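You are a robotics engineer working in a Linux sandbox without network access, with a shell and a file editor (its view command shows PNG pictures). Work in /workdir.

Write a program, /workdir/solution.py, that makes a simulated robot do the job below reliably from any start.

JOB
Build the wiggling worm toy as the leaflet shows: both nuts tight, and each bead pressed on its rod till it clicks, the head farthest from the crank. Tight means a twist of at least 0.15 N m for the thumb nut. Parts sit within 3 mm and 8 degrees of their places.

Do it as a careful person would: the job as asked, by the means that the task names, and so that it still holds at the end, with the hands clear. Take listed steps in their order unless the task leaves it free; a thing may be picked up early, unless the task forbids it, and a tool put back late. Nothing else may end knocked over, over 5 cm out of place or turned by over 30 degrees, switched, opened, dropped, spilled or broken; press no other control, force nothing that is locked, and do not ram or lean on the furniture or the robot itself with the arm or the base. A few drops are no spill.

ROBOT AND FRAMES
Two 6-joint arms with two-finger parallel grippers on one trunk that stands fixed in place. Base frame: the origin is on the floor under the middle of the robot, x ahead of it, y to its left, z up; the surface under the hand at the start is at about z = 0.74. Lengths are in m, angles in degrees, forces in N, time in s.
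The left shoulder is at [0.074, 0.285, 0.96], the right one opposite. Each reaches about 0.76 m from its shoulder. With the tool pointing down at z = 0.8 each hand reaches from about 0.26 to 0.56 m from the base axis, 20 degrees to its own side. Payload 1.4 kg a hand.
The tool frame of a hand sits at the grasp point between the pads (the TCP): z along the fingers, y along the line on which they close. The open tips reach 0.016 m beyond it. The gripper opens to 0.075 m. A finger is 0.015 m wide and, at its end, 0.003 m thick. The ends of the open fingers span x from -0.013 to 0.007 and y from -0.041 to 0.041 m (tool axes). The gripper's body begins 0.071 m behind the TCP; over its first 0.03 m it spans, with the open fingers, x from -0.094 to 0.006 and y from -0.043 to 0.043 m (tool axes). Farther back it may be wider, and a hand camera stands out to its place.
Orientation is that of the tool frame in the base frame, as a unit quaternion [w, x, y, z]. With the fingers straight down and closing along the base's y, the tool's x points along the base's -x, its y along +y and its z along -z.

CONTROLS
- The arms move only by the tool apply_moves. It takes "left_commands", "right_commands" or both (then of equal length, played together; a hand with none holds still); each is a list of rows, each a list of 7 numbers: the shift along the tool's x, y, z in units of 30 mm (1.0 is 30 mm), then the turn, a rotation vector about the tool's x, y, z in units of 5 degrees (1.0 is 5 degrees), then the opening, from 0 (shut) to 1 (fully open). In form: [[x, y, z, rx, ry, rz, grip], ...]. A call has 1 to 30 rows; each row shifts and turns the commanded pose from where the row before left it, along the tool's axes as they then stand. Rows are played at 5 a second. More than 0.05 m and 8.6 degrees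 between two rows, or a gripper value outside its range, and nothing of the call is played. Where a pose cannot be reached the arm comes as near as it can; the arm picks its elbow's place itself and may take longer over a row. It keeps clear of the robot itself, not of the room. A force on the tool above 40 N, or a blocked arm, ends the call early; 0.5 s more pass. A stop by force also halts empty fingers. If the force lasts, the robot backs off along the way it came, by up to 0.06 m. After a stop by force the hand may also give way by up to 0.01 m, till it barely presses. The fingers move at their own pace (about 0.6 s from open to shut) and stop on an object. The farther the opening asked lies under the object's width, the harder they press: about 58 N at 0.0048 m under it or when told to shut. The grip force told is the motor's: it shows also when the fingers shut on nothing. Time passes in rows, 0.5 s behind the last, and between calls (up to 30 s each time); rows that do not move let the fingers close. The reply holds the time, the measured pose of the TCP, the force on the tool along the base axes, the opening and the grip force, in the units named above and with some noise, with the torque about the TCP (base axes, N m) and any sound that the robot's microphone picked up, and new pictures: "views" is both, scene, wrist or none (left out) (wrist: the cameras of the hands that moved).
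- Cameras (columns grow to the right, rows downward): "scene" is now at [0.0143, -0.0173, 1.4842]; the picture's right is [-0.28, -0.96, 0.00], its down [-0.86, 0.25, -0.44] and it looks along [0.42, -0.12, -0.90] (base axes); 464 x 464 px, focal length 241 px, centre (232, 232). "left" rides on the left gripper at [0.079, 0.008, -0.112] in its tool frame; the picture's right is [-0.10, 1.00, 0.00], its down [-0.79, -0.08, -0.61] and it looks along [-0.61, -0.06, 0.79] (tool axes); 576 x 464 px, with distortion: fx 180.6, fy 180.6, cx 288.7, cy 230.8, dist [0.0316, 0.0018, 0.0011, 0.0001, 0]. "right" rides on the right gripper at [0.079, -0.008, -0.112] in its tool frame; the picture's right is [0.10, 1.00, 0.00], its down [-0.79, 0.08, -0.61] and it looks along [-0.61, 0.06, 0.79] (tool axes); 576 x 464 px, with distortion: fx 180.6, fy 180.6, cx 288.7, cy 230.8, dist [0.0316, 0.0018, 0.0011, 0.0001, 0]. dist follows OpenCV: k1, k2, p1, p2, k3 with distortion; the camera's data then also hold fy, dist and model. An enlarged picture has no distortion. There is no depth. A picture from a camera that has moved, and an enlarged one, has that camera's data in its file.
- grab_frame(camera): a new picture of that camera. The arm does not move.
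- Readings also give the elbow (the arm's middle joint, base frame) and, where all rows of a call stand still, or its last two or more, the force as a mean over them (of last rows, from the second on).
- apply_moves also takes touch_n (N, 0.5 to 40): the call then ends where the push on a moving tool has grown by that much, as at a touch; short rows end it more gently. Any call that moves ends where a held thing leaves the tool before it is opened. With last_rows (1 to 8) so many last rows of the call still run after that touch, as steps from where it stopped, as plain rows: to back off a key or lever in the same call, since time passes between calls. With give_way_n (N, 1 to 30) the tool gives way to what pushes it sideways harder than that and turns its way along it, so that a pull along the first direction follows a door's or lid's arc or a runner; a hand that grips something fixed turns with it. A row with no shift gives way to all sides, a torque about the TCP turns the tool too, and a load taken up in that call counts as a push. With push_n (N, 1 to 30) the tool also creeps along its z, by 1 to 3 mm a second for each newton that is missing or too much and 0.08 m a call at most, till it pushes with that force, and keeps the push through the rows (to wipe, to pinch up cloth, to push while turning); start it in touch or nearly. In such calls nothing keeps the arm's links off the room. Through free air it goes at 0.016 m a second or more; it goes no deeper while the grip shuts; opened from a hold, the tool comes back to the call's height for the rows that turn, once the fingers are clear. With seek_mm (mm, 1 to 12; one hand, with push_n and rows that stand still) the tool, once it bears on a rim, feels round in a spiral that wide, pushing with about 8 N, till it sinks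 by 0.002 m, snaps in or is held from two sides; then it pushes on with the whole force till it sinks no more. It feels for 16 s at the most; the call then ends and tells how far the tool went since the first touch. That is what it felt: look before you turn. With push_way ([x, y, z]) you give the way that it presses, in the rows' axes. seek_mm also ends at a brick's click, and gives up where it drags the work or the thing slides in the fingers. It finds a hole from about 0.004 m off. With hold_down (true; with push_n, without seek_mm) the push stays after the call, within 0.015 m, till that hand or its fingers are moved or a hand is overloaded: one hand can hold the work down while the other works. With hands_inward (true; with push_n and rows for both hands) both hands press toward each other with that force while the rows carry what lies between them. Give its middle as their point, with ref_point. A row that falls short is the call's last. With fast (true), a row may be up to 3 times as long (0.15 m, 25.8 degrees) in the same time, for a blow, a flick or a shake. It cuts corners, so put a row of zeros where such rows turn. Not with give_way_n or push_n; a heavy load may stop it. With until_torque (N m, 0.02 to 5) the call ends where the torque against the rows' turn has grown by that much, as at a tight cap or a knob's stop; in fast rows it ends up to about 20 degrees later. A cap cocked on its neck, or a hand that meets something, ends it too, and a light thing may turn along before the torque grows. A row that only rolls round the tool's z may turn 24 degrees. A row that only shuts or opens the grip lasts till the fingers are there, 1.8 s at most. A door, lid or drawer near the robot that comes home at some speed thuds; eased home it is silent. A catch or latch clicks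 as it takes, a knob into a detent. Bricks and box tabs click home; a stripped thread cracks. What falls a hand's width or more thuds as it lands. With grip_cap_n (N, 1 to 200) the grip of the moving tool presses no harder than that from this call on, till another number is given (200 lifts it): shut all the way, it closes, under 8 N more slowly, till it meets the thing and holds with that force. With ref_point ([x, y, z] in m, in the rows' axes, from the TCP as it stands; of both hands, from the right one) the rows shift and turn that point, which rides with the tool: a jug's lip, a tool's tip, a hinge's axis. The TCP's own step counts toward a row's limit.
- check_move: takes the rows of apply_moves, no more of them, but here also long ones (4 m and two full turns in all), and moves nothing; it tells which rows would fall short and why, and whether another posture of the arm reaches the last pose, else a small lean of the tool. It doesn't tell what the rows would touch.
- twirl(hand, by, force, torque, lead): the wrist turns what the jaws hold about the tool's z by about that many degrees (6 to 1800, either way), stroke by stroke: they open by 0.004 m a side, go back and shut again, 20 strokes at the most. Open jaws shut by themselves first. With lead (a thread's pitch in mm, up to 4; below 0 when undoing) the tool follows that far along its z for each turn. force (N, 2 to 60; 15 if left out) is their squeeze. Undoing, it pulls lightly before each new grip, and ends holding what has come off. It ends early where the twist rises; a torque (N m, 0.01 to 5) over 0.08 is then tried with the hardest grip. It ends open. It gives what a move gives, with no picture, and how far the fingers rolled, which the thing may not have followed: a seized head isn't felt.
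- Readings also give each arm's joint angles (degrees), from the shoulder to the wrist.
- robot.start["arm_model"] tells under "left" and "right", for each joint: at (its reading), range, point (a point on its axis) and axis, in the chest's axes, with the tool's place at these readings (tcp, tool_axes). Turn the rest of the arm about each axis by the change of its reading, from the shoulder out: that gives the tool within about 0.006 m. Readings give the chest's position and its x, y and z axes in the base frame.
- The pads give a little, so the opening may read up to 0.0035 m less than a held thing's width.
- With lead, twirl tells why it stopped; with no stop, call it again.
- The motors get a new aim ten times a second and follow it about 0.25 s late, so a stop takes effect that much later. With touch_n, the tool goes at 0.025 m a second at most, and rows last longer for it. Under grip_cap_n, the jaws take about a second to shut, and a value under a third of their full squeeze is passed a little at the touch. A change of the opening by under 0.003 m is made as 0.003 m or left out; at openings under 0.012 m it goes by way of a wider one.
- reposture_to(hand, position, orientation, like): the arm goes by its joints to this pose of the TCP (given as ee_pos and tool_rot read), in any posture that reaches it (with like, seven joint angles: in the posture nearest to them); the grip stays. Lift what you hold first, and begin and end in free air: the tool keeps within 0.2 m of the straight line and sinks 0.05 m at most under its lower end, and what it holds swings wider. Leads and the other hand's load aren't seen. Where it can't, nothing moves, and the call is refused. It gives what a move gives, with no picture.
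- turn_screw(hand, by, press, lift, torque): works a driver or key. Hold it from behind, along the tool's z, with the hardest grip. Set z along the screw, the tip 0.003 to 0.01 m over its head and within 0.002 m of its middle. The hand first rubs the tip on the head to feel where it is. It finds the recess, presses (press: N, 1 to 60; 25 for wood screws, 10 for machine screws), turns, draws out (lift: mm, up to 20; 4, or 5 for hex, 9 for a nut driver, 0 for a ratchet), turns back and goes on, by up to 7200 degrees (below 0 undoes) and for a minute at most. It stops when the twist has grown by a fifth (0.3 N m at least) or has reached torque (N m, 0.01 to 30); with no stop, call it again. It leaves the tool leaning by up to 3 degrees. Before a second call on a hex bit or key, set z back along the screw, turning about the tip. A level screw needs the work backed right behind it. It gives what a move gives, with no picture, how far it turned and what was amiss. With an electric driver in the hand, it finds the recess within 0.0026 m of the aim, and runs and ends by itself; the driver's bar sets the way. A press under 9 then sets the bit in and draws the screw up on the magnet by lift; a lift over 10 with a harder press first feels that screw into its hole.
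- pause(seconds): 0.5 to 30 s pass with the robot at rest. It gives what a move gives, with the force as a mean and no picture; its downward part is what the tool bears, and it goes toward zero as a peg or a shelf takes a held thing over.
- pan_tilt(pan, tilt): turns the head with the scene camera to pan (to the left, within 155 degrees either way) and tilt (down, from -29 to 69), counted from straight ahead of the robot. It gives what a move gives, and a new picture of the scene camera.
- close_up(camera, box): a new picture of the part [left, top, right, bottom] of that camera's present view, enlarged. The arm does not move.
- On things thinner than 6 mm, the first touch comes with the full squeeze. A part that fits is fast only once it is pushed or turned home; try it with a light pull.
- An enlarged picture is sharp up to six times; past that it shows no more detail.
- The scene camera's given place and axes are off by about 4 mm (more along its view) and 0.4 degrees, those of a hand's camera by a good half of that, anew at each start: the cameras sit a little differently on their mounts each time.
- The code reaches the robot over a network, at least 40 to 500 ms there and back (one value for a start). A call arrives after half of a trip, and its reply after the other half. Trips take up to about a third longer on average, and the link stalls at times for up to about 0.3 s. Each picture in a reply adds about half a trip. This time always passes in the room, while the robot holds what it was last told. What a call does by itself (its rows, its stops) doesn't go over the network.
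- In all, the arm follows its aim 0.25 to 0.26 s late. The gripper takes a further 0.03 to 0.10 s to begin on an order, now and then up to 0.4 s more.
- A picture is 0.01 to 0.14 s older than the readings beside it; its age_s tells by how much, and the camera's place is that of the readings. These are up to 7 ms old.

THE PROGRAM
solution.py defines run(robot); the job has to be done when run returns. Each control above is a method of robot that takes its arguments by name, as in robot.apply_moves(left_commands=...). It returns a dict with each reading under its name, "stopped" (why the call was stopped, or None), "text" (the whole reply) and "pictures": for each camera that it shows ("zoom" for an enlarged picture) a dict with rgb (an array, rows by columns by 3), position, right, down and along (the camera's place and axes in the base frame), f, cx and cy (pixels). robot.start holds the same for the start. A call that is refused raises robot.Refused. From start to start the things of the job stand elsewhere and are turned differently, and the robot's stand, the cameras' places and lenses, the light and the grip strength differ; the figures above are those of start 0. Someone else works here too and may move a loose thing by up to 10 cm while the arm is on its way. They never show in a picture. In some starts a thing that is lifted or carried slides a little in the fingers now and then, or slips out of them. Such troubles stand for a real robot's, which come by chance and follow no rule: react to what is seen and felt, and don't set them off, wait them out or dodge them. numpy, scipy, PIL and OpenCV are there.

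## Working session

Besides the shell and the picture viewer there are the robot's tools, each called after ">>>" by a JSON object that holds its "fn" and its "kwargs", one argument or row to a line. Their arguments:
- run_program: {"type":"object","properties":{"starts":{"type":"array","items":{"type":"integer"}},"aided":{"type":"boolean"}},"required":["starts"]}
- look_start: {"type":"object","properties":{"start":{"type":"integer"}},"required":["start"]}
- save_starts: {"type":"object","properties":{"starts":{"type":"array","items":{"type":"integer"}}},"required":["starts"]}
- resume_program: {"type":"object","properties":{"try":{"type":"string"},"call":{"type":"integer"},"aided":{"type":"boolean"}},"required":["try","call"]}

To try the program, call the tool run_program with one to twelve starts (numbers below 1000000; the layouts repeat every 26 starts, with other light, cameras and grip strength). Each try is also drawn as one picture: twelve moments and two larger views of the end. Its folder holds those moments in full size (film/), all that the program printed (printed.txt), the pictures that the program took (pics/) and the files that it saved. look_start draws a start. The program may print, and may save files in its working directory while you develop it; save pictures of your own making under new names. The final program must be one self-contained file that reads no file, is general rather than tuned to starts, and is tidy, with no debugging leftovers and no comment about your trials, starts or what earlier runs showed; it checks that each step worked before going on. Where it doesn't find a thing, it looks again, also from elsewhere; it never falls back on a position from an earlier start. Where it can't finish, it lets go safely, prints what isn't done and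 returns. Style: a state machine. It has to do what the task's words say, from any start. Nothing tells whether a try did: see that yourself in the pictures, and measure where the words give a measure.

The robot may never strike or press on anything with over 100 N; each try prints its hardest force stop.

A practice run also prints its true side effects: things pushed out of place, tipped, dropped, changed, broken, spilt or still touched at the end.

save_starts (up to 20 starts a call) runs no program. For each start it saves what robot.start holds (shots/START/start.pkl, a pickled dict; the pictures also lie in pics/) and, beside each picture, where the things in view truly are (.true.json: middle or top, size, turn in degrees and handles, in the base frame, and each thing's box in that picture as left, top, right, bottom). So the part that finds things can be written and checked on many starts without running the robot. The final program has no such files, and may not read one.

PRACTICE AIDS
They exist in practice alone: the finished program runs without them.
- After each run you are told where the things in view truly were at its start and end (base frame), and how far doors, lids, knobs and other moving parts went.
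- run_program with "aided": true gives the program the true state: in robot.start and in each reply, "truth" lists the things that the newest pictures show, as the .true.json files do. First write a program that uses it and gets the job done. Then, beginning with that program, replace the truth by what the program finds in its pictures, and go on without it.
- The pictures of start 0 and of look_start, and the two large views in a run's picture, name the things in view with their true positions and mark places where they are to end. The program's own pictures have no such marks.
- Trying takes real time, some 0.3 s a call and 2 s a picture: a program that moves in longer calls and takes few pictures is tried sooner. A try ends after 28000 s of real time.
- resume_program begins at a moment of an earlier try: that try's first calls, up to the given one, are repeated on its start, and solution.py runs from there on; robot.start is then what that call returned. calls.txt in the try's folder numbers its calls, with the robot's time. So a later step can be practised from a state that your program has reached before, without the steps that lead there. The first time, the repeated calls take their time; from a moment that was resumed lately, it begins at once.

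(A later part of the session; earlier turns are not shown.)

View /workdir/v/a.png

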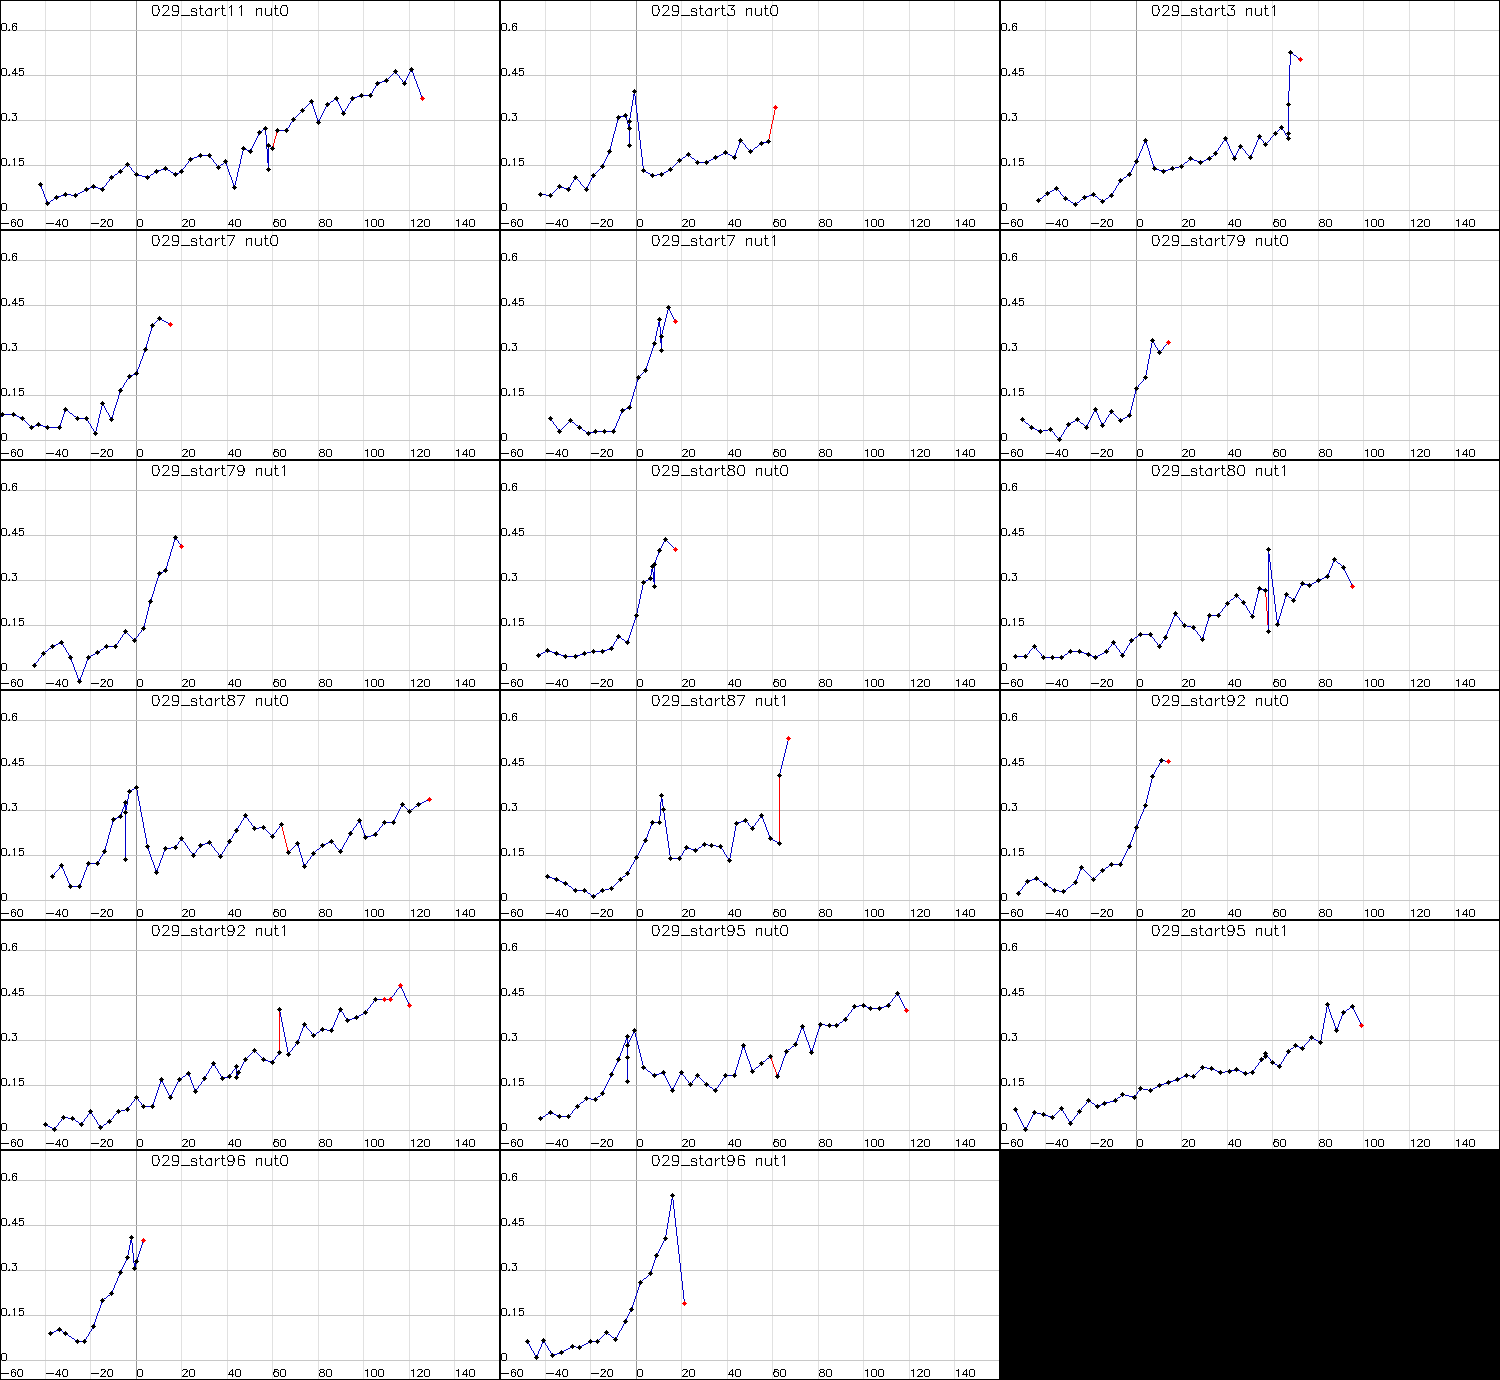

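```bash
cd /workdir; for s in 96 7 92 80 3; do echo == $s; grep -A7 " TW" runs/029_start$s/log.txt | grep -v "^--" | awk '/ TW/{l=$0; if(!p)print; p=1; next} {if(p)print l; p=0; print}' | cut -c1-140 | grep -v STATE | head -40; done; cat runs/029_start*/log.txt | grep TEXT | sed 's/^[^T]*TEXT//' | sed 's/[0-9.]\+/N/g' | sort | uniq -c | sort -rn | head -20
```

```text
== 96
[362 548]    TW 36 0.087 0.06 2122.0 -1.143 1.046 -1.355 3.59 -1.98 11.53 0.23 0.12 0.29 -0.2
[362 548]    TW 36 0.087 0.06 2122.0 -1.143 1.046 -1.355 3.59 -1.98 11.53 0.23 0.12 0.29 -0.2
[364 550]    toy bar [ 0.   -0.01] 0.022 0.952 240
[364 550]    TW 32 0.102 0.039 2126.0 -0.859 1.626 -1.326 2.26 -1.63 11.08 0.06 -0.02 0.236 0.262
[364 550]    TW 32 0.102 0.039 2126.0 -0.859 1.626 -1.326 2.26 -1.63 11.08 0.06 -0.02 0.236 0.262
[366 551]    toy bar [-0.01  0.  ] 0.004 0.926 239
[366 551]    TW 28 0.09 0.034 2129.0 -0.795 1.754 -1.504 1.28 -1.66 11.22 0.16 -0.02 0.221 0.504
[366 551]    TW 28 0.09 0.034 2129.0 -0.795 1.754 -1.504 1.28 -1.66 11.22 0.16 -0.02 0.221 0.504
[368 553]    toy bar [-0.02  0.02] 0.0 0.923 239
[368 553]    TW 24 0.062 0.034 2134.0 -0.825 1.624 -1.652 0.39 -0.39 9.64 0.04 -0.13 0.213 0.433
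[368 553]    TW 24 0.062 0.034 2134.0 -0.825 1.624 -1.652 0.39 -0.39 9.64 0.04 -0.13 0.213 0.433
[370 555]    toy bar [-0.02 -0.04] 0.023 0.947 251
[370 555]    TW 20 0.062 0.01 2137.0 -0.592 1.401 -1.774 2.49 -1.92 10.37 -0.03 -0.17 0.122 0.418
[370 555]    TW 20 0.062 0.01 2137.0 -0.592 1.401 -1.774 2.49 -1.92 10.37 -0.03 -0.17 0.122 0.418
[372 557]    toy bar [-0.05  0.04] -0.011 0.946 247
[372 557]    TW 16 0.111 0.021 2141.0 -0.524 1.398 -1.777 3.01 -1.88 10.05 0.13 -0.11 0.135 0.553
[372 557]    TW 16 0.111 0.021 2141.0 -0.524 1.398 -1.777 3.01 -1.88 10.05 0.13 -0.11 0.135 0.553
[374 559]    toy bar [-0.    0.01] -0.011 0.95 249
[374 559]    TW 12 0.2 0.032 2145.0 -0.411 1.417 -1.993 1.72 -1.88 10.72 0.06 -0.01 0.159 0.856
[374 559]    TW 12 0.2 0.032 2145.0 -0.411 1.417 -1.993 1.72 -1.88 10.72 0.06 -0.01 0.159 0.856
[376 561]    toy bar [ 0. -0.] -0.019 0.951 251
[376 561]    TW 8 0.221 0.051 2149.0 -0.324 1.398 -2.076 2.26 -2.27 10.33 0.15 -0.06 0.195 0.913
[376 561]    TW 8 0.221 0.051 2149.0 -0.324 1.398 -2.076 2.26 -2.27 10.33 0.15 -0.06 0.195 0.913
[378 563]    toy bar [-0.02  0.05] -0.007 0.948 257
[378 563]    TW 4 0.293 0.058 2153.0 -0.278 1.628 -2.334 2.45 -2.75 10.45 0.28 -0.02 0.222 0.971
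[378 563]    TW 4 0.293 0.058 2153.0 -0.278 1.628 -2.334 2.45 -2.75 10.45 0.28 -0.02 0.222 0.971
[380 565]    toy bar [-0.03  0.02] -0.074 0.931 258
[380 565]    TW 0 0.342 0.132 2156.0 -0.415 1.602 -2.478 1.85 -2.64 10.51 0.27 -0.08 0.354 1.495
[380 565]    TW 0 0.342 0.132 2156.0 -0.415 1.602 -2.478 1.85 -2.64 10.51 0.27 -0.08 0.354 1.495
[382 566]    toy bar [-0.07  0.03] -0.04 0.949 261
[382 566]    TW -4 0.41 0.172 2158.0 -0.227 1.392 -2.6 1.83 -2.37 10.14 0.31 -0.09 0.395 1.615
[382 566]    TW -4 0.41 0.172 2158.0 -0.227 1.392 -2.6 1.83 -2.37 10.14 0.31 -0.09 0.395 1.615
[384 568]    toy bar [-0.1 -0. ] -0.015 0.961 268
[384 568]    TW -8 0.304 0.187 2159.0 0.549 1.115 -2.657 2.03 -1.49 11.02 0.09 -0.08 0.341 1.582
[384 568]    TW -8 0.304 0.187 2159.0 0.549 1.115 -2.657 2.03 -1.49 11.02 0.09 -0.08 0.341 1.582
[386 570]    toy bar [-0.02  0.02] 0.002 0.971 270
[386 570]    TW -12 0.305 0.185 2159.0 1.164 0.964 -2.822 0.45 -1.46 9.32 0.06 -0.19 0.336 1.453
[386 570]    TW -12 0.305 0.185 2159.0 1.164 0.964 -2.822 0.45 -1.46 9.32 0.06 -0.19 0.336 1.453
[388 572]    toy bar [-0.21  0.05] -0.073 0.964 269
[388 572]    TW -16 0.327 0.258 2160.0 1.169 0.918 -3.128 0.01 -1.77 8.31 0.17 -0.06 0.362 1.76
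== 7
[259 436]    TW 36 0.023 0.038 1852.0 -0.946 0.399 -1.805 1.16 -0.8 9.14 0.12 -0.03 0.357 0.466
[259 436]    TW 36 0.023 0.038 1852.0 -0.946 0.399 -1.805 1.16 -0.8 9.14 0.12 -0.03 0.357 0.466
[261 438]    toy bar [-0.12  0.09] 0.016 0.885 216
[261 438]    TW 32 0.053 0.022 1856.0 -0.572 0.469 -1.715 0.17 -0.94 8.25 0.15 0.01 0.271 0.37
[261 438]    TW 32 0.053 0.022 1856.0 -0.572 0.469 -1.715 0.17 -0.94 8.25 0.15 0.01 0.271 0.37
[263 441]    toy bar [ 0.02 -0.01] -0.006 0.939 231
[263 441]    TW 28 0.098 0.028 1860.0 -0.971 -0.153 -1.803 2.45 -1.27 9.54 -0.13 -0.05 0.287 -0.042
[263 441]    TW 28 0.098 0.028 1860.0 -0.971 -0.153 -1.803 2.45 -1.27 9.54 -0.13 -0.05 0.287 -0.042
[265 443]    toy bar [-0.03  0.02] 0.004 0.96 240
[265 443]    TW 24 0.057 0.024 1864.0 -0.828 0.406 -1.806 2.35 -1.58 9.06 0.15 0.04 0.273 0.428
[265 443]    TW 24 0.057 0.024 1864.0 -0.828 0.406 -1.806 2.35 -1.58 9.06 0.15 0.04 0.273 0.428
[267 445]    toy bar [ 0.03 -0.02] 0.012 0.949 244
[267 445]    TW 20 0.054 0.012 1868.0 -0.721 0.475 -1.903 1.6 -1.03 9.96 -0.03 -0.08 0.261 0.33
[267 445]    TW 20 0.054 0.012 1868.0 -0.721 0.475 -1.903 1.6 -1.03 9.96 -0.03 -0.08 0.261 0.33
[269 447]    toy bar [-0.01  0.  ] -0.001 0.954 247
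[269 447]    TW 16 0.073 0.012 1872.0 -0.819 0.64 -1.898 1.74 -0.8 10.04 0.01 0.03 0.258 0.395
[269 447]    TW 16 0.073 0.012 1872.0 -0.819 0.64 -1.898 1.74 -0.8 10.04 0.01 0.03 0.258 0.395
[271 449]    toy bar [-0.01 -0.02] -0.011 0.943 248
[271 449]    TW 12 0.014 0.024 1876.0 -1.045 0.486 -1.92 2.24 -1.17 9.09 -0.03 -0.09 0.259 0.301
[271 449]    TW 12 0.014 0.024 1876.0 -1.045 0.486 -1.92 2.24 -1.17 9.09 -0.03 -0.09 0.259 0.301
[273 451]    toy bar [0.01 0.  ] 0.001 0.933 249
[273 451]    TW 8 0.072 0.023 1880.0 -0.977 0.827 -1.93 0.22 -0.64 8.94 -0.01 -0.06 0.268 0.375
[273 451]    TW 8 0.072 0.023 1880.0 -0.977 0.827 -1.93 0.22 -0.64 8.94 -0.01 -0.06 0.268 0.375
[275 453]    toy bar [-0.02  0.01] -0.008 0.892 255
[275 453]    TW 4 0.053 0.031 1885.0 -0.911 0.936 -1.849 0.3 -0.83 8.12 0.09 -0.04 0.277 0.101
[275 453]    TW 4 0.053 0.031 1885.0 -0.911 0.936 -1.849 0.3 -0.83 8.12 0.09 -0.04 0.277 0.101
[277 455]    toy bar [ 0.02 -0.01] -0.009 0.899 259
[277 455]    TW 0 0.033 0.041 1889.0 -0.869 0.995 -1.843 2.59 -1.57 9.78 -0.15 0.0 0.304 0.189
[277 455]    TW 0 0.033 0.041 1889.0 -0.869 0.995 -1.843 2.59 -1.57 9.78 -0.15 0.0 0.304 0.189
[279 458]    toy bar [-0.    0.01] 0.005 0.912 270
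[279 458]    TW -4 0.05 0.036 1893.0 -0.894 0.941 -1.844 -1.65 0.43 7.8 0.08 -0.17 0.3 0.283
[279 458]    TW -4 0.05 0.036 1893.0 -0.894 0.941 -1.844 -1.65 0.43 7.8 0.08 -0.17 0.3 0.283
[281 460]    toy bar [-0.01 -0.01] 0.0 0.895 263
[281 460]    TW -8 0.042 0.035 1897.0 -0.722 0.993 -1.753 1.49 -1.03 8.73 -0.08 -0.06 0.284 0.47
[281 460]    TW -8 0.042 0.035 1897.0 -0.722 0.993 -1.753 1.49 -1.03 8.73 -0.08 -0.06 0.284 0.47
[283 462]    toy bar [0.03 0.01] 0.002 0.918 267
[283 462]    TW -12 0.043 0.033 1901.0 -0.813 1.016 -1.868 0.72 -1.14 9.43 0.05 -0.02 0.311 0.187
[283 462]    TW -12 0.043 0.033 1901.0 -0.813 1.016 -1.868 0.72 -1.14 9.43 0.05 -0.02 0.311 0.187
[285 464]    toy bar [-0.02 -0.01] -0.008 0.92 266
[285 464]    TW -16 0.062 0.041 1905.0 -0.874 0.973 -1.979 -1.75 0.23 7.45 -0.03 -0.15 0.304 0.12
== 92
[250 437]    TW 16 0.021 0.022 2108.0 -0.554 0.936 -1.1 0.45 -0.44 9.13 -0.07 -0.02 0.198 0.008
[250 437]    TW 16 0.021 0.022 2108.0 -0.554 0.936 -1.1 0.45 -0.44 9.13 -0.07 -0.02 0.198 0.008
[252 440]    toy bar [-0.01 -0.05] -0.0 0.966 254
[252 440]    TW 12 0.061 0.022 2112.0 -0.333 1.124 -1.116 1.09 -0.55 9.19 0.02 0.02 0.164 0.098
[252 440]    TW 12 0.061 0.022 2112.0 -0.333 1.124 -1.116 1.09 -0.55 9.19 0.02 0.02 0.164 0.098
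[254 442]    toy bar [ 0. -0.] -0.003 0.962 250
[254 442]    TW 8 0.071 0.025 2116.0 -0.13 1.513 -1.117 1.74 -1.08 9.97 -0.21 0.01 0.172 -0.084
[254 442]    TW 8 0.071 0.025 2116.0 -0.13 1.513 -1.117 1.74 -1.08 9.97 -0.21 0.01 0.172 -0.084
[256 444]    toy bar [-0.03 -0.03] 0.002 0.966 253
[256 444]    TW 4 0.051 0.023 2120.0 -0.468 0.875 -1.111 1.28 -0.62 8.55 -0.29 0.03 0.134 0.128
[256 444]    TW 4 0.051 0.023 2120.0 -0.468 0.875 -1.111 1.28 -0.62 8.55 -0.29 0.03 0.134 0.128
[258 446]    toy bar [-0. -0.] -0.002 0.962 254
[258 446]    TW 0 0.032 0.025 2124.0 -0.333 0.981 -1.071 2.57 -1.4 9.43 -0.19 0.04 0.136 -0.028
[258 446]    TW 0 0.032 0.025 2124.0 -0.333 0.981 -1.071 2.57 -1.4 9.43 -0.19 0.04 0.136 -0.028
[260 448]    toy bar [-0.01 -0.03] -0.001 0.941 257
[260 448]    TW -4 0.029 0.026 2128.0 0.12 1.572 -1.217 1.54 -0.59 8.76 -0.12 0.06 0.125 0.507
[260 448]    TW -4 0.029 0.026 2128.0 0.12 1.572 -1.217 1.54 -0.59 8.76 -0.12 0.06 0.125 0.507
[262 451]    toy bar [0. 0.] 0.005 0.923 262
[262 451]    TW -8 0.06 0.021 2133.0 0.028 1.266 -1.296 -0.8 0.39 9.2 -0.16 -0.02 0.113 0.097
[262 451]    TW -8 0.06 0.021 2133.0 0.028 1.266 -1.296 -0.8 0.39 9.2 -0.16 -0.02 0.113 0.097
[264 453]    toy bar [-0.04 -0.02] 0.005 0.909 260
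[264 453]    TW -12 0.11 0.016 2136.0 0.043 0.94 -1.32 1.23 -0.5 8.05 -0.13 0.01 0.061 0.372
[264 453]    TW -12 0.11 0.016 2136.0 0.043 0.94 -1.32 1.23 -0.5 8.05 -0.13 0.01 0.061 0.372
[266 455]    toy bar [-0.02 -0.02] 0.006 0.908 266
[266 455]    TW -16 0.069 0.01 2141.0 0.039 0.918 -1.421 0.38 0.05 7.7 -0.17 0.03 0.044 0.294
[266 455]    TW -16 0.069 0.01 2141.0 0.039 0.918 -1.421 0.38 0.05 7.7 -0.17 0.03 0.044 0.294
[268 457]    toy bar [-0.02 -0.02] 0.011 0.911 266
[268 457]    TW -20 0.1 -0.002 2145.0 0.218 0.915 -1.341 1.22 -1.01 8.47 -0.14 0.05 0.072 0.082
[268 457]    TW -20 0.1 -0.002 2145.0 0.218 0.915 -1.341 1.22 -1.01 8.47 -0.14 0.05 0.072 0.082
[270 460]    toy bar [-0.03 -0.  ] 0.001 0.917 264
[270 460]    TW -24 0.12 -0.003 2149.0 0.2 0.881 -1.444 1.04 -0.84 7.92 0.0 0.01 0.095 0.172
[270 460]    TW -24 0.12 -0.003 2149.0 0.2 0.881 -1.444 1.04 -0.84 7.92 0.0 0.01 0.095 0.172
[272 462]    toy bar [-0.05 -0.  ] -0.012 0.927 266
[272 462]    TW -28 0.12 0.009 2153.0 -0.314 0.204 -1.449 -0.13 0.14 7.67 0.12 0.03 0.111 0.713
[272 462]    TW -28 0.12 0.009 2153.0 -0.314 0.204 -1.449 -0.13 0.14 7.67 0.12 0.03 0.111 0.713
[274 464]    toy bar [0.02 0.03] 0.009 0.941 269
[274 464]    TW -32 0.18 0.0 2157.0 0.334 1.062 -1.536 0.43 -0.66 8.63 0.25 0.02 0.098 0.86
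[274 464]    TW -32 0.18 0.0 2157.0 0.334 1.062 -1.536 0.43 -0.66 8.63 0.25 0.02 0.098 0.86
[276 466]    toy bar [-0.04 -0.  ] -0.01 0.958 272
[276 466]    TW -36 0.243 0.011 2160.0 0.204 0.87 -1.536 -1.98 0.69 7.1 0.01 0.02 0.112 1.342
== 80
[253 440]    TW 26 0.048 0.012 2117.0 -1.356 0.723 -1.825 2.88 -1.92 9.05 -0.01 -0.04 0.126 0.244
[253 440]    TW 26 0.048 0.012 2117.0 -1.356 0.723 -1.825 2.88 -1.92 9.05 -0.01 -0.04 0.126 0.244
[255 442]    toy bar [-0.02  0.01] 0.0 0.94 236
[255 442]    TW 22 0.065 0.012 2121.0 -1.64 0.66 -2.166 1.75 -1.06 8.32 -0.04 -0.03 0.114 0.223
[255 442]    TW 22 0.065 0.012 2121.0 -1.64 0.66 -2.166 1.75 -1.06 8.32 -0.04 -0.03 0.114 0.223
[257 444]    toy bar [-0.01 -0.01] 0.008 0.961 246
[257 444]    TW 18 0.056 0.003 2125.0 -1.015 1.327 -1.951 2.35 -2.11 8.71 0.02 -0.04 0.083 0.223
[257 444]    TW 18 0.056 0.003 2125.0 -1.015 1.327 -1.951 2.35 -2.11 8.71 0.02 -0.04 0.083 0.223
[259 446]    toy bar [0.01 0.  ] -0.001 0.965 250
[259 446]    TW 14 0.044 0.004 2129.0 -1.028 1.296 -1.978 1.82 -1.53 9.16 0.0 -0.04 0.092 0.365
[259 446]    TW 14 0.044 0.004 2129.0 -1.028 1.296 -1.978 1.82 -1.53 9.16 0.0 -0.04 0.092 0.365
[261 448]    toy bar [-0.    0.01] 0.009 0.961 249
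[261 448]    TW 10 0.044 -0.005 2133.0 -1.431 0.974 -2.125 2.51 -1.39 8.83 0.01 -0.02 0.084 0.29
[261 448]    TW 10 0.044 -0.005 2133.0 -1.431 0.974 -2.125 2.51 -1.39 8.83 0.01 -0.02 0.084 0.29
[263 450]    toy bar [-0.02 -0.02] -0.001 0.958 252
[263 450]    TW 6 0.054 -0.004 2137.0 -1.275 1.248 -2.065 2.43 -1.62 8.94 -0.04 -0.08 0.058 0.245
[263 450]    TW 6 0.054 -0.004 2137.0 -1.275 1.248 -2.065 2.43 -1.62 8.94 -0.04 -0.08 0.058 0.245
[265 453]    toy bar [-0.03  0.  ] -0.006 0.962 255
[265 453]    TW 2 0.061 0.002 2141.0 -1.547 1.573 -2.104 0.38 -0.39 7.84 0.01 -0.02 0.057 0.309
[265 453]    TW 2 0.061 0.002 2141.0 -1.547 1.573 -2.104 0.38 -0.39 7.84 0.01 -0.02 0.057 0.309
[267 455]    toy bar [-0. -0.] -0.0 0.918 256
[267 455]    TW -2 0.062 0.002 2145.0 -1.562 1.446 -2.105 1.53 -0.91 8.72 -0.02 0.01 0.052 0.293
[267 455]    TW -2 0.062 0.002 2145.0 -1.562 1.446 -2.105 1.53 -0.91 8.72 -0.02 0.01 0.052 0.293
[269 457]    toy bar [-0.02  0.01] -0.0 0.895 257
[269 457]    TW -6 0.071 0.003 2149.0 -1.409 1.651 -2.169 -0.11 -0.31 8.18 0.2 0.01 0.063 0.586
[269 457]    TW -6 0.071 0.003 2149.0 -1.409 1.651 -2.169 -0.11 -0.31 8.18 0.2 0.01 0.063 0.586
[271 459]    toy bar [ 0.01 -0.02] -0.002 0.895 264
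[271 459]    TW -10 0.112 0.005 2152.0 -1.411 1.503 -2.104 1.59 -1.31 9.37 0.02 -0.02 0.042 0.547
[271 459]    TW -10 0.112 0.005 2152.0 -1.411 1.503 -2.104 1.59 -1.31 9.37 0.02 -0.02 0.042 0.547
[273 461]    toy bar [-0.05  0.03] 0.02 0.904 265
[273 461]    TW -14 0.091 -0.015 2156.0 -1.346 1.34 -1.915 2.37 -1.49 8.98 -0.34 0.03 0.118 1.088
[273 461]    TW -14 0.091 -0.015 2156.0 -1.346 1.34 -1.915 2.37 -1.49 8.98 -0.34 0.03 0.118 1.088
[275 463]    toy bar [-0.01  0.07] -0.009 0.911 265
[275 463]    TW -18 0.182 -0.006 2160.0 -1.434 1.498 -2.11 -1.27 0.26 6.7 -0.14 0.05 0.158 1.379
[275 463]    TW -18 0.182 -0.006 2160.0 -1.434 1.498 -2.11 -1.27 0.26 6.7 -0.14 0.05 0.158 1.379
[277 465]    toy bar [-0.01  0.01] -0.007 0.917 265
[277 465]    TW -22 0.292 0.001 2163.0 -1.308 1.604 -2.32 1.02 -1.25 7.98 0.17 -0.07 0.163 1.642
[277 465]    TW -22 0.292 0.001 2163.0 -1.308 1.604 -2.32 1.02 -1.25 7.98 0.17 -0.07 0.163 1.642
[279 468]    toy bar [-0.03  0.04] -0.015 0.92 264
[279 468]    TW -26 0.304 0.016 2166.0 -1.33 1.72 -2.482 -0.46 -0.73 8.4 0.03 -0.11 0.2 1.865
== 3
[264 404]    TW 26 0.051 0.053 2118.0 -0.415 1.247 -2.35 2.76 -2.14 10.41 0.01 0.01 0.307 0.486
[264 404]    TW 26 0.051 0.053 2118.0 -0.415 1.247 -2.35 2.76 -2.14 10.41 0.01 0.01 0.307 0.486
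[266 406]    toy bar [-0.02 -0.02] -0.007 0.916 240
[266 406]    TW 22 0.049 0.059 2122.0 -0.217 1.569 -2.375 2.32 -2.01 10.17 -0.06 -0.09 0.299 0.394
[266 406]    TW 22 0.049 0.059 2122.0 -0.217 1.569 -2.375 2.32 -2.01 10.17 -0.06 -0.09 0.299 0.394
[268 408]    toy bar [-0.04 -0.02] 0.006 0.935 243
[268 408]    TW 18 0.078 0.053 2126.0 -0.187 1.216 -2.388 2.25 -1.66 10.2 -0.09 -0.02 0.246 0.722
[268 408]    TW 18 0.078 0.053 2126.0 -0.187 1.216 -2.388 2.25 -1.66 10.2 -0.09 -0.02 0.246 0.722
[270 410]    toy bar [-0.03 -0.01] -0.007 0.973 255
[270 410]    TW 14 0.068 0.059 2130.0 0.027 1.594 -2.685 -0.98 0.64 8.52 -0.08 -0.12 0.235 0.468
[270 410]    TW 14 0.068 0.059 2130.0 0.027 1.594 -2.685 -0.98 0.64 8.52 -0.08 -0.12 0.235 0.468
[272 412]    toy bar [-0.02  0.02] 0.007 0.97 257
[272 412]    TW 10 0.108 0.052 2133.0 0.007 1.255 -2.62 2.56 -2.11 9.86 0.07 0.0 0.199 0.914
[272 412]    TW 10 0.108 0.052 2133.0 0.007 1.255 -2.62 2.56 -2.11 9.86 0.07 0.0 0.199 0.914
[274 414]    toy bar [0.07 0.02] 0.006 0.955 252
[274 414]    TW 6 0.068 0.047 2138.0 0.117 1.356 -2.754 2.39 -2.41 9.99 0.09 -0.02 0.251 0.465
[274 414]    TW 6 0.068 0.047 2138.0 0.117 1.356 -2.754 2.39 -2.41 9.99 0.09 -0.02 0.251 0.465
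[276 416]    toy bar [-0.08 -0.03] -0.021 0.966 253
[276 416]    TW 2 0.116 0.067 2141.0 0.081 1.218 -2.686 2.11 -1.8 10.09 -0.1 -0.14 0.223 0.797
[276 416]    TW 2 0.116 0.067 2141.0 0.081 1.218 -2.686 2.11 -1.8 10.09 -0.1 -0.14 0.223 0.797
[278 418]    toy bar [0.09 0.02] 0.0 0.955 252
[278 418]    TW -2 0.144 0.067 2145.0 0.15 1.454 -2.664 1.71 -1.61 10.78 -0.13 -0.06 0.312 1.399
[278 418]    TW -2 0.144 0.067 2145.0 0.15 1.454 -2.664 1.71 -1.61 10.78 -0.13 -0.06 0.312 1.399
[280 419]    toy bar [-0.08 -0.01] -0.022 0.966 257
[280 419]    TW -6 0.196 0.089 2148.0 0.117 1.281 -2.648 2.15 -2.22 10.3 0.02 -0.08 0.293 1.647
[280 419]    TW -6 0.196 0.089 2148.0 0.117 1.281 -2.648 2.15 -2.22 10.3 0.02 -0.08 0.293 1.647
[282 421]    toy bar [0.03 0.05] 0.006 0.909 259
[282 421]    TW -10 0.307 0.083 2152.0 0.214 1.684 -2.876 0.21 -1.69 9.11 0.27 -0.17 0.305 1.39
[282 421]    TW -10 0.307 0.083 2152.0 0.214 1.684 -2.876 0.21 -1.69 9.11 0.27 -0.17 0.305 1.39
[284 423]    toy bar [-0.01  0.01] -0.034 0.933 266
[284 423]    TW -14 0.316 0.117 2155.0 0.357 1.582 -2.884 1.48 -2.52 10.17 0.25 -0.04 0.381 1.722
[284 423]    TW -14 0.316 0.117 2155.0 0.357 1.582 -2.884 1.48 -2.52 10.17 0.25 -0.04 0.381 1.722
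[286 425]    toy bar [-0.04  0.01] -0.018 0.934 267
[286 425]    TW -18 0.273 0.135 2157.0 0.91 1.444 -2.946 0.52 -1.4 9.81 0.06 0.0 0.385 1.797
[286 425]    TW -18 0.273 0.135 2157.0 0.91 1.444 -2.946 0.52 -1.4 9.81 0.06 0.0 0.385 1.797
[288 427]    toy bar [-0.05  0.03] -0.007 0.958 272
[288 427]    TW -22 0.214 0.142 2157.0 1.705 1.033 -2.898 -0.63 -0.81 8.66 0.09 -0.02 0.363 1.142
[288 427]    TW -22 0.214 0.142 2157.0 1.705 1.033 -2.898 -0.63 -0.81 8.66 0.09 -0.02 0.363 1.142
[290 429]    toy bar [-0.08  0.06] -0.021 0.964 269
[290 429]    TW -26 0.295 0.163 2157.0 1.8 0.881 -2.904 -1.01 -1.02 7.43 0.14 -0.05 0.357 1.664
```

```bash
cd /workdir; grep -n "def \|^class " src/job.py; sed -n '/def run_down/,/def press/p' src/job.py | head -130
```

```text
20:class Fitting:
23:    def __init__(self, arm, seat, goal):
29:    def goal(self):
32:    def above(self, height, shift=0 * EZ, yaw=0.0):
36:    def misses(self):
39:    def depth(self):
42:    def is_in(self, within):
46:    def feel_in(self, offset):
75:    def lay(self):
83:    def withdraw(self):
91:class Job:
94:    def __init__(self, robot):
101:    def run(self, state=State.SURVEY):
112:    def room(self, *without, margin=0.0):
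115:    def try_again(self, what, most):
119:    def step_done(self):
123:    def park(self, *arms):
128:    def use(self, arm):
132:    def view_from(self, point, tools, costs):
146:    def view_place(self, kind, place):
150:    def toy_view(self):
155:    def watch_toy(self):
164:    def measure_load(self, views):
184:    def let_go(self):
192:    def still_lies(self, views):
208:    def sits(self, part):
215:    def arrived(self, kind, place):
228:    def survey(self):
257:    def calibrate(self):
273:    def choose(self):
294:    def search(self):
323:    def examine(self):
355:    def gape(self):
360:    def approach(self):
380:    def take(self):
405:    def insert(self):
429:    def release(self):
437:    def set_down(self):
453:    def reach_round(self, part, point, width, span):
462:    def slack(self):
466:    def nut_grip(self):
469:    def screw(self):
494:    def tighten(self):
520:    def bear_on(self, bead, forces, enough):
547:    def press(self):
559:    def inspect(self):
584:    def align(self):
589:        def enough():
597:    def face(self):
620:    def recover(self):
647:    def give_up(self):
660:def run(robot):
```

```bash
cd /workdir; sed -n 453,519p src/job.py; sed -n '/^class Stroke/,/^def /p' src/plan.py | head -60; sed -n 75,90p src/dev.py; for s in 96 7 92 80; do grep -n " TW" runs/029_start$s/log.txt | awk -F: 'NR>1 && $1-p>40{print p} {p=$1} END{print p}' | while read n; do sed -n "${n},$((n+8))p" runs/029_start$s/log.txt | grep -E "TW|sits" | cut -c1-170 | head -2; done; done; grep -h TEXT runs/029_start*/log.txt | sed 's/^.*TEXT//; s/[0-9.]\+/N/g' | cut -c1-120 | sort | uniq -c | sort -rn | head
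```

```text
    def reach_round(self, part, point, width, span):
        """Brings open fingers round a fitted part, at the upper end of a stroke that turns it."""
        self.stroke = best_stroke(self.arms, self.room(part), point, width, span)
        if self.stroke is None:
            raise Hindered("no hand can turn the part")
        log("   stroke", self.stroke.arm.side, self.stroke[1:])  # DEV
        self.use(self.stroke.arm)
        self.arm.travel(self.room(), backed(self.stroke.pose(point, self.stroke.high), LIFT), width)

    def slack(self):
        """How far the nut stands above the bar."""
        return self.part.pose.p[2] - self.bench.home("nut", self.part.place)[0].p[2]

    def nut_grip(self):
        return self.bench.home("nut", self.part.place)[0].p + (self.slack() + 0.003) * EZ

    def screw(self):
        """Runs a nut down its stud with a light grip."""
        nut, width = self.part, THICKNESS["nut"] + 0.011
        self.reach_round(nut, self.nut_grip(), width, 120)
        arm, stroke = self.arm, self.stroke
        self.sits(nut)
        arm.move(stroke.pose(self.nut_grip(), stroke.high), 0.04)
        fresh = abs(self.slack() - PROUD["nut"]) < 0.001
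        left = 360 * PROUD["nut"] / LEAD - 45 if fresh else 360 * (self.slack() - 0.0007) / LEAD
        for k in range(80):
            end = max(stroke.low, stroke.high - left)
            if stroke.high - end < 20:
                return State.TIGHTEN
            arm.grip(0, 6)
            free = stroke.sweep(self.nut_grip(), stroke.high, end, free=False, until_torque=0.15)
            arm.grip(width)
            nut.pose = nut.pose.shifted((end - stroke.high) / 360 * LEAD * EZ)
            if k % 3 == 0 or left < 400 or not free:
                self.sits(nut)
            left = np.clip(left - (stroke.high - end), *(360 * (self.slack() + vec(-0.001, 0.0007)) / LEAD))
            log("   stroke left", left, "slack", self.slack() * 1e3, free)  # DEV
            stroke.sweep(self.nut_grip(), end, stroke.high)
            left = left if free or self.slack() > 0.001 else 0
        raise Hindered("the nut doesn't run down")

    def tighten(self):
        """Turns the nut on with a hard grip, bearing down on it, till the twist is well over what is asked."""
        arm, bench, stroke, twists = self.arm, self.bench, self.stroke, [0.0, 0.0]
        for _ in range(10):
            arm.look()
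            arm.settle(stroke.pose(self.nut_grip(), stroke.high))
            arm.grip(0)
            self.watch_toy()
            yaw, first = stroke.high, heading(bench.toy)
            while yaw > stroke.low:
                yaw -= 7 if len(twists) > 4 and max(twists[-3:]) < 0.12 else 3
                arm.push([stroke.pose(self.nut_grip(), yaw)], 4.0, wait=5)
                twists.append((arm.moment + np.cross(arm.tool.p - self.nut_grip(), arm.force))[2])
                most = np.mean(sorted(twists)[-2:])
                dragged = not bench.track_toy([self.toy_view()]) or wrap(first - heading(bench.toy)) > 1.0
                log("   twist", yaw, twists[-1], "dragged", wrap(first - heading(bench.toy)), "width", arm.width * 1e3, "hand", heading(arm.tool), arm.force, arm.reply[arm.side + "_gripper_force"], "true", truth_now(arm, self.nut_grip()))  # DEV
                if most > 0.3 or dragged:
                    self.let_go()
                    if self.sits(self.part) and most > 0.24 and self.slack() < 0.0015:
                        return self.step_done()
                    raise Hindered("the nut isn't tight yet")
            arm.grip(THICKNESS["nut"] + 0.011)
            self.sits(self.part)
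            stroke.sweep(self.nut_grip(), yaw, stroke.high)
        raise Hindered("the nut doesn't get tight")

class Stroke(collections.namedtuple("Stroke", "arm pitch low high")):
    """The yaws between which an arm can turn something about the vertical."""

    def pose(self, point, yaw):
        return pinch(point, yaw, self.pitch)

    def sweep(self, point, start, end, **options):
        yaws = np.linspace(start, end, int(abs(end - start) / 8.1) + 2)[1:]
        return self.arm.follow(self.arm.angles(self.pose(point, yaws)), **options)


def best_stroke(arms, room, point, width, span):
def truth_now(arm, p):
    if not _LOG["truth"]:
        return None
    return truth_near(p)[2], next((n[2] for n in _LOG.get("nuts", []) if norm(n[0] - p) < 0.05), None)


RESUME, ONLY, STOP_AT = None, None, None


def _module():
    import types
    m = types.ModuleType(__name__)
    m.__dict__.update(globals())
    sys.modules[__name__] = m


[390 574]    TW -20 0.399 2.538 2163.0 1.544 0.472 -2.878 -0.85 -1.37 8.76 0.23 -0.09 1.646 1.905
[575 886]    TW 4 0.187 1.964 2181.0 -1.207 1.48 -2.362 -0.89 -1.19 7.58 0.08 0.02 0.505 1.847
[443 631]    TW -48 0.385 3.809 2175.0 -0.738 -0.089 -1.759 -1.33 -0.32 7.98 0.02 -0.1 1.331 2.236
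[635 975]    TW 8 0.394 1.522 2177.0 -0.679 0.337 -1.576 -1.8 -1.22 6.98 -0.13 -0.15 0.395 2.828
[284 476]    TW -52 0.463 2.319 2174.0 -0.39 0.227 -1.569 -0.68 -0.59 8.25 -0.03 -0.11 1.087 2.533
[532 882]    TW 6 0.415 3.238 2280.0 -2.022 -0.105 -1.578 1.5 -0.8 7.13 -0.01 -0.05 0.879 2.796
[291 480]    TW -50 0.401 4.274 2177.0 -0.032 0.08 -2.705 1.34 -2.24 7.85 0.22 -0.13 2.244 2.226
[533 869]    TW 32 0.278 2.75 2255.0 -0.784 0.518 -1.687 -1.77 0.44 6.54 -0.21 -0.22 0.558 2.18
```

```bash
cd /workdir; ls runs/029_start96; n=$(grep -n " TW" runs/029_start96/log.txt | sed -n 15p | cut -d: -f1); sed -n "${n},$((n+10))p" runs/029_start96/log.txt | cut -c1-200; sed -n 184,226p src/job.py; ls runs/029_start96/pics | head -5;  ls runs/029_start96/pics | wc -l
```

```text
calls.txt
ck
dbg
film
film.png
log.txt
pics
printed.txt
solution.py
[390 574]    TW -20 0.399 2.538 2163.0 1.544 0.472 -2.878 -0.85 -1.37 8.76 0.23 -0.09 1.646 1.905
[395 579]    look left [-0.69 -1.16 -0.88] [-0.13  0.19 -0.13] [1220.      1.      0.23  425.    795.  ]
[395 579]    toy bar [0.02 0.03] -0.069 0.881 467
[396 579]    seen nut [-0.81  0.26  0.17] [ 0.    0.   -8.84] 0.868 177 sw -0.438
[396 579]    placed nut 0 [-0.93  0.71  0.13] 0.0
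[396 579] CHOOSE [('nut', 1)]
[396 579] APPROACH 
[397 585]    plan right 2.176 at [-197.28   60.03   -1.97] [ 56.  39. 109.   1. 109.  28.] pitch [34.    0.14] 
[400 592]    look right [ 1.72 -2.06 -1.71] [-0.42 -0.02  0.06] [588.     0.99   0.07 291.   290.  ]
[401 592]    seen nut [-0.11 -0.34  0.03] [ 0.13  0.13 -0.08] 0.949 148 sw -0.332
[401 592] TAKE 
    def let_go(self):
        """Opens the fingers a little and lifts them off the part."""
        arm = self.arm
        if arm.held:
            arm.held.pose, arm.held = arm.load, None
        arm.grip(min(arm.width + 0.008, JAWS))
        arm.move(backed(arm.tool, LIFT), 0.05)

    def still_lies(self, views):
        """Whether the chosen part lies where it was seen. If it is gone, it is looked for round about.
        Where the hand can't see it from above, it gets one try by feel before that."""
        bench, part, before = self.bench, self.part, self.part.pose
        if not bench.confirm(views, part):
            views = [views[0], self.head.zoom(before.p, 0.34)]
            if not bench.confirm(views[1:], part):
                hidden = not any(bench.shows(view, part) for view in views)
                if hidden and not part.bad_grips:
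                    return True
                bench.parts.remove(part)
                bench.update(views[:1], [part.kind], before.p, 0.13)
                bench.empty_spots += [before.p] * (part.kind in ROUND_KINDS and not hidden)
                return False
        return before.gap(part.pose)[0] < 0.008 and angle(before.R[:, 2], part.pose.R[:, 2]) < 8

    def sits(self, part):
        """Looks at a fitted part, and tells whether it is at its place."""
        bench, views = self.bench, self.watch_toy()
        if part.kind not in ("card", "bar"):
            views.append(self.arm.zoom(part.pose.p + 0.02 * (part.kind == "rod") * EZ, ZOOM[part.kind]))
        return bench.confirm(views, part) and bench.is_home(part, PROUD[part.kind])

    def arrived(self, kind, place):
        """Looks whether a part has got to its place, and notes it there if so."""
        bench = self.bench
        part = Part(kind, bench.home(kind, place)[0].shifted(PROUD[kind] * EZ), place)
        if not self.sits(part):
            return False
        if kind == "bar":
            part.pose = bench.home(kind, place)[0]
        bench.parts.append(part)
        self.part = part
        return True

000_left.json
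000_left.png
000_right.json
000_right.png
000_scene.json
486
```

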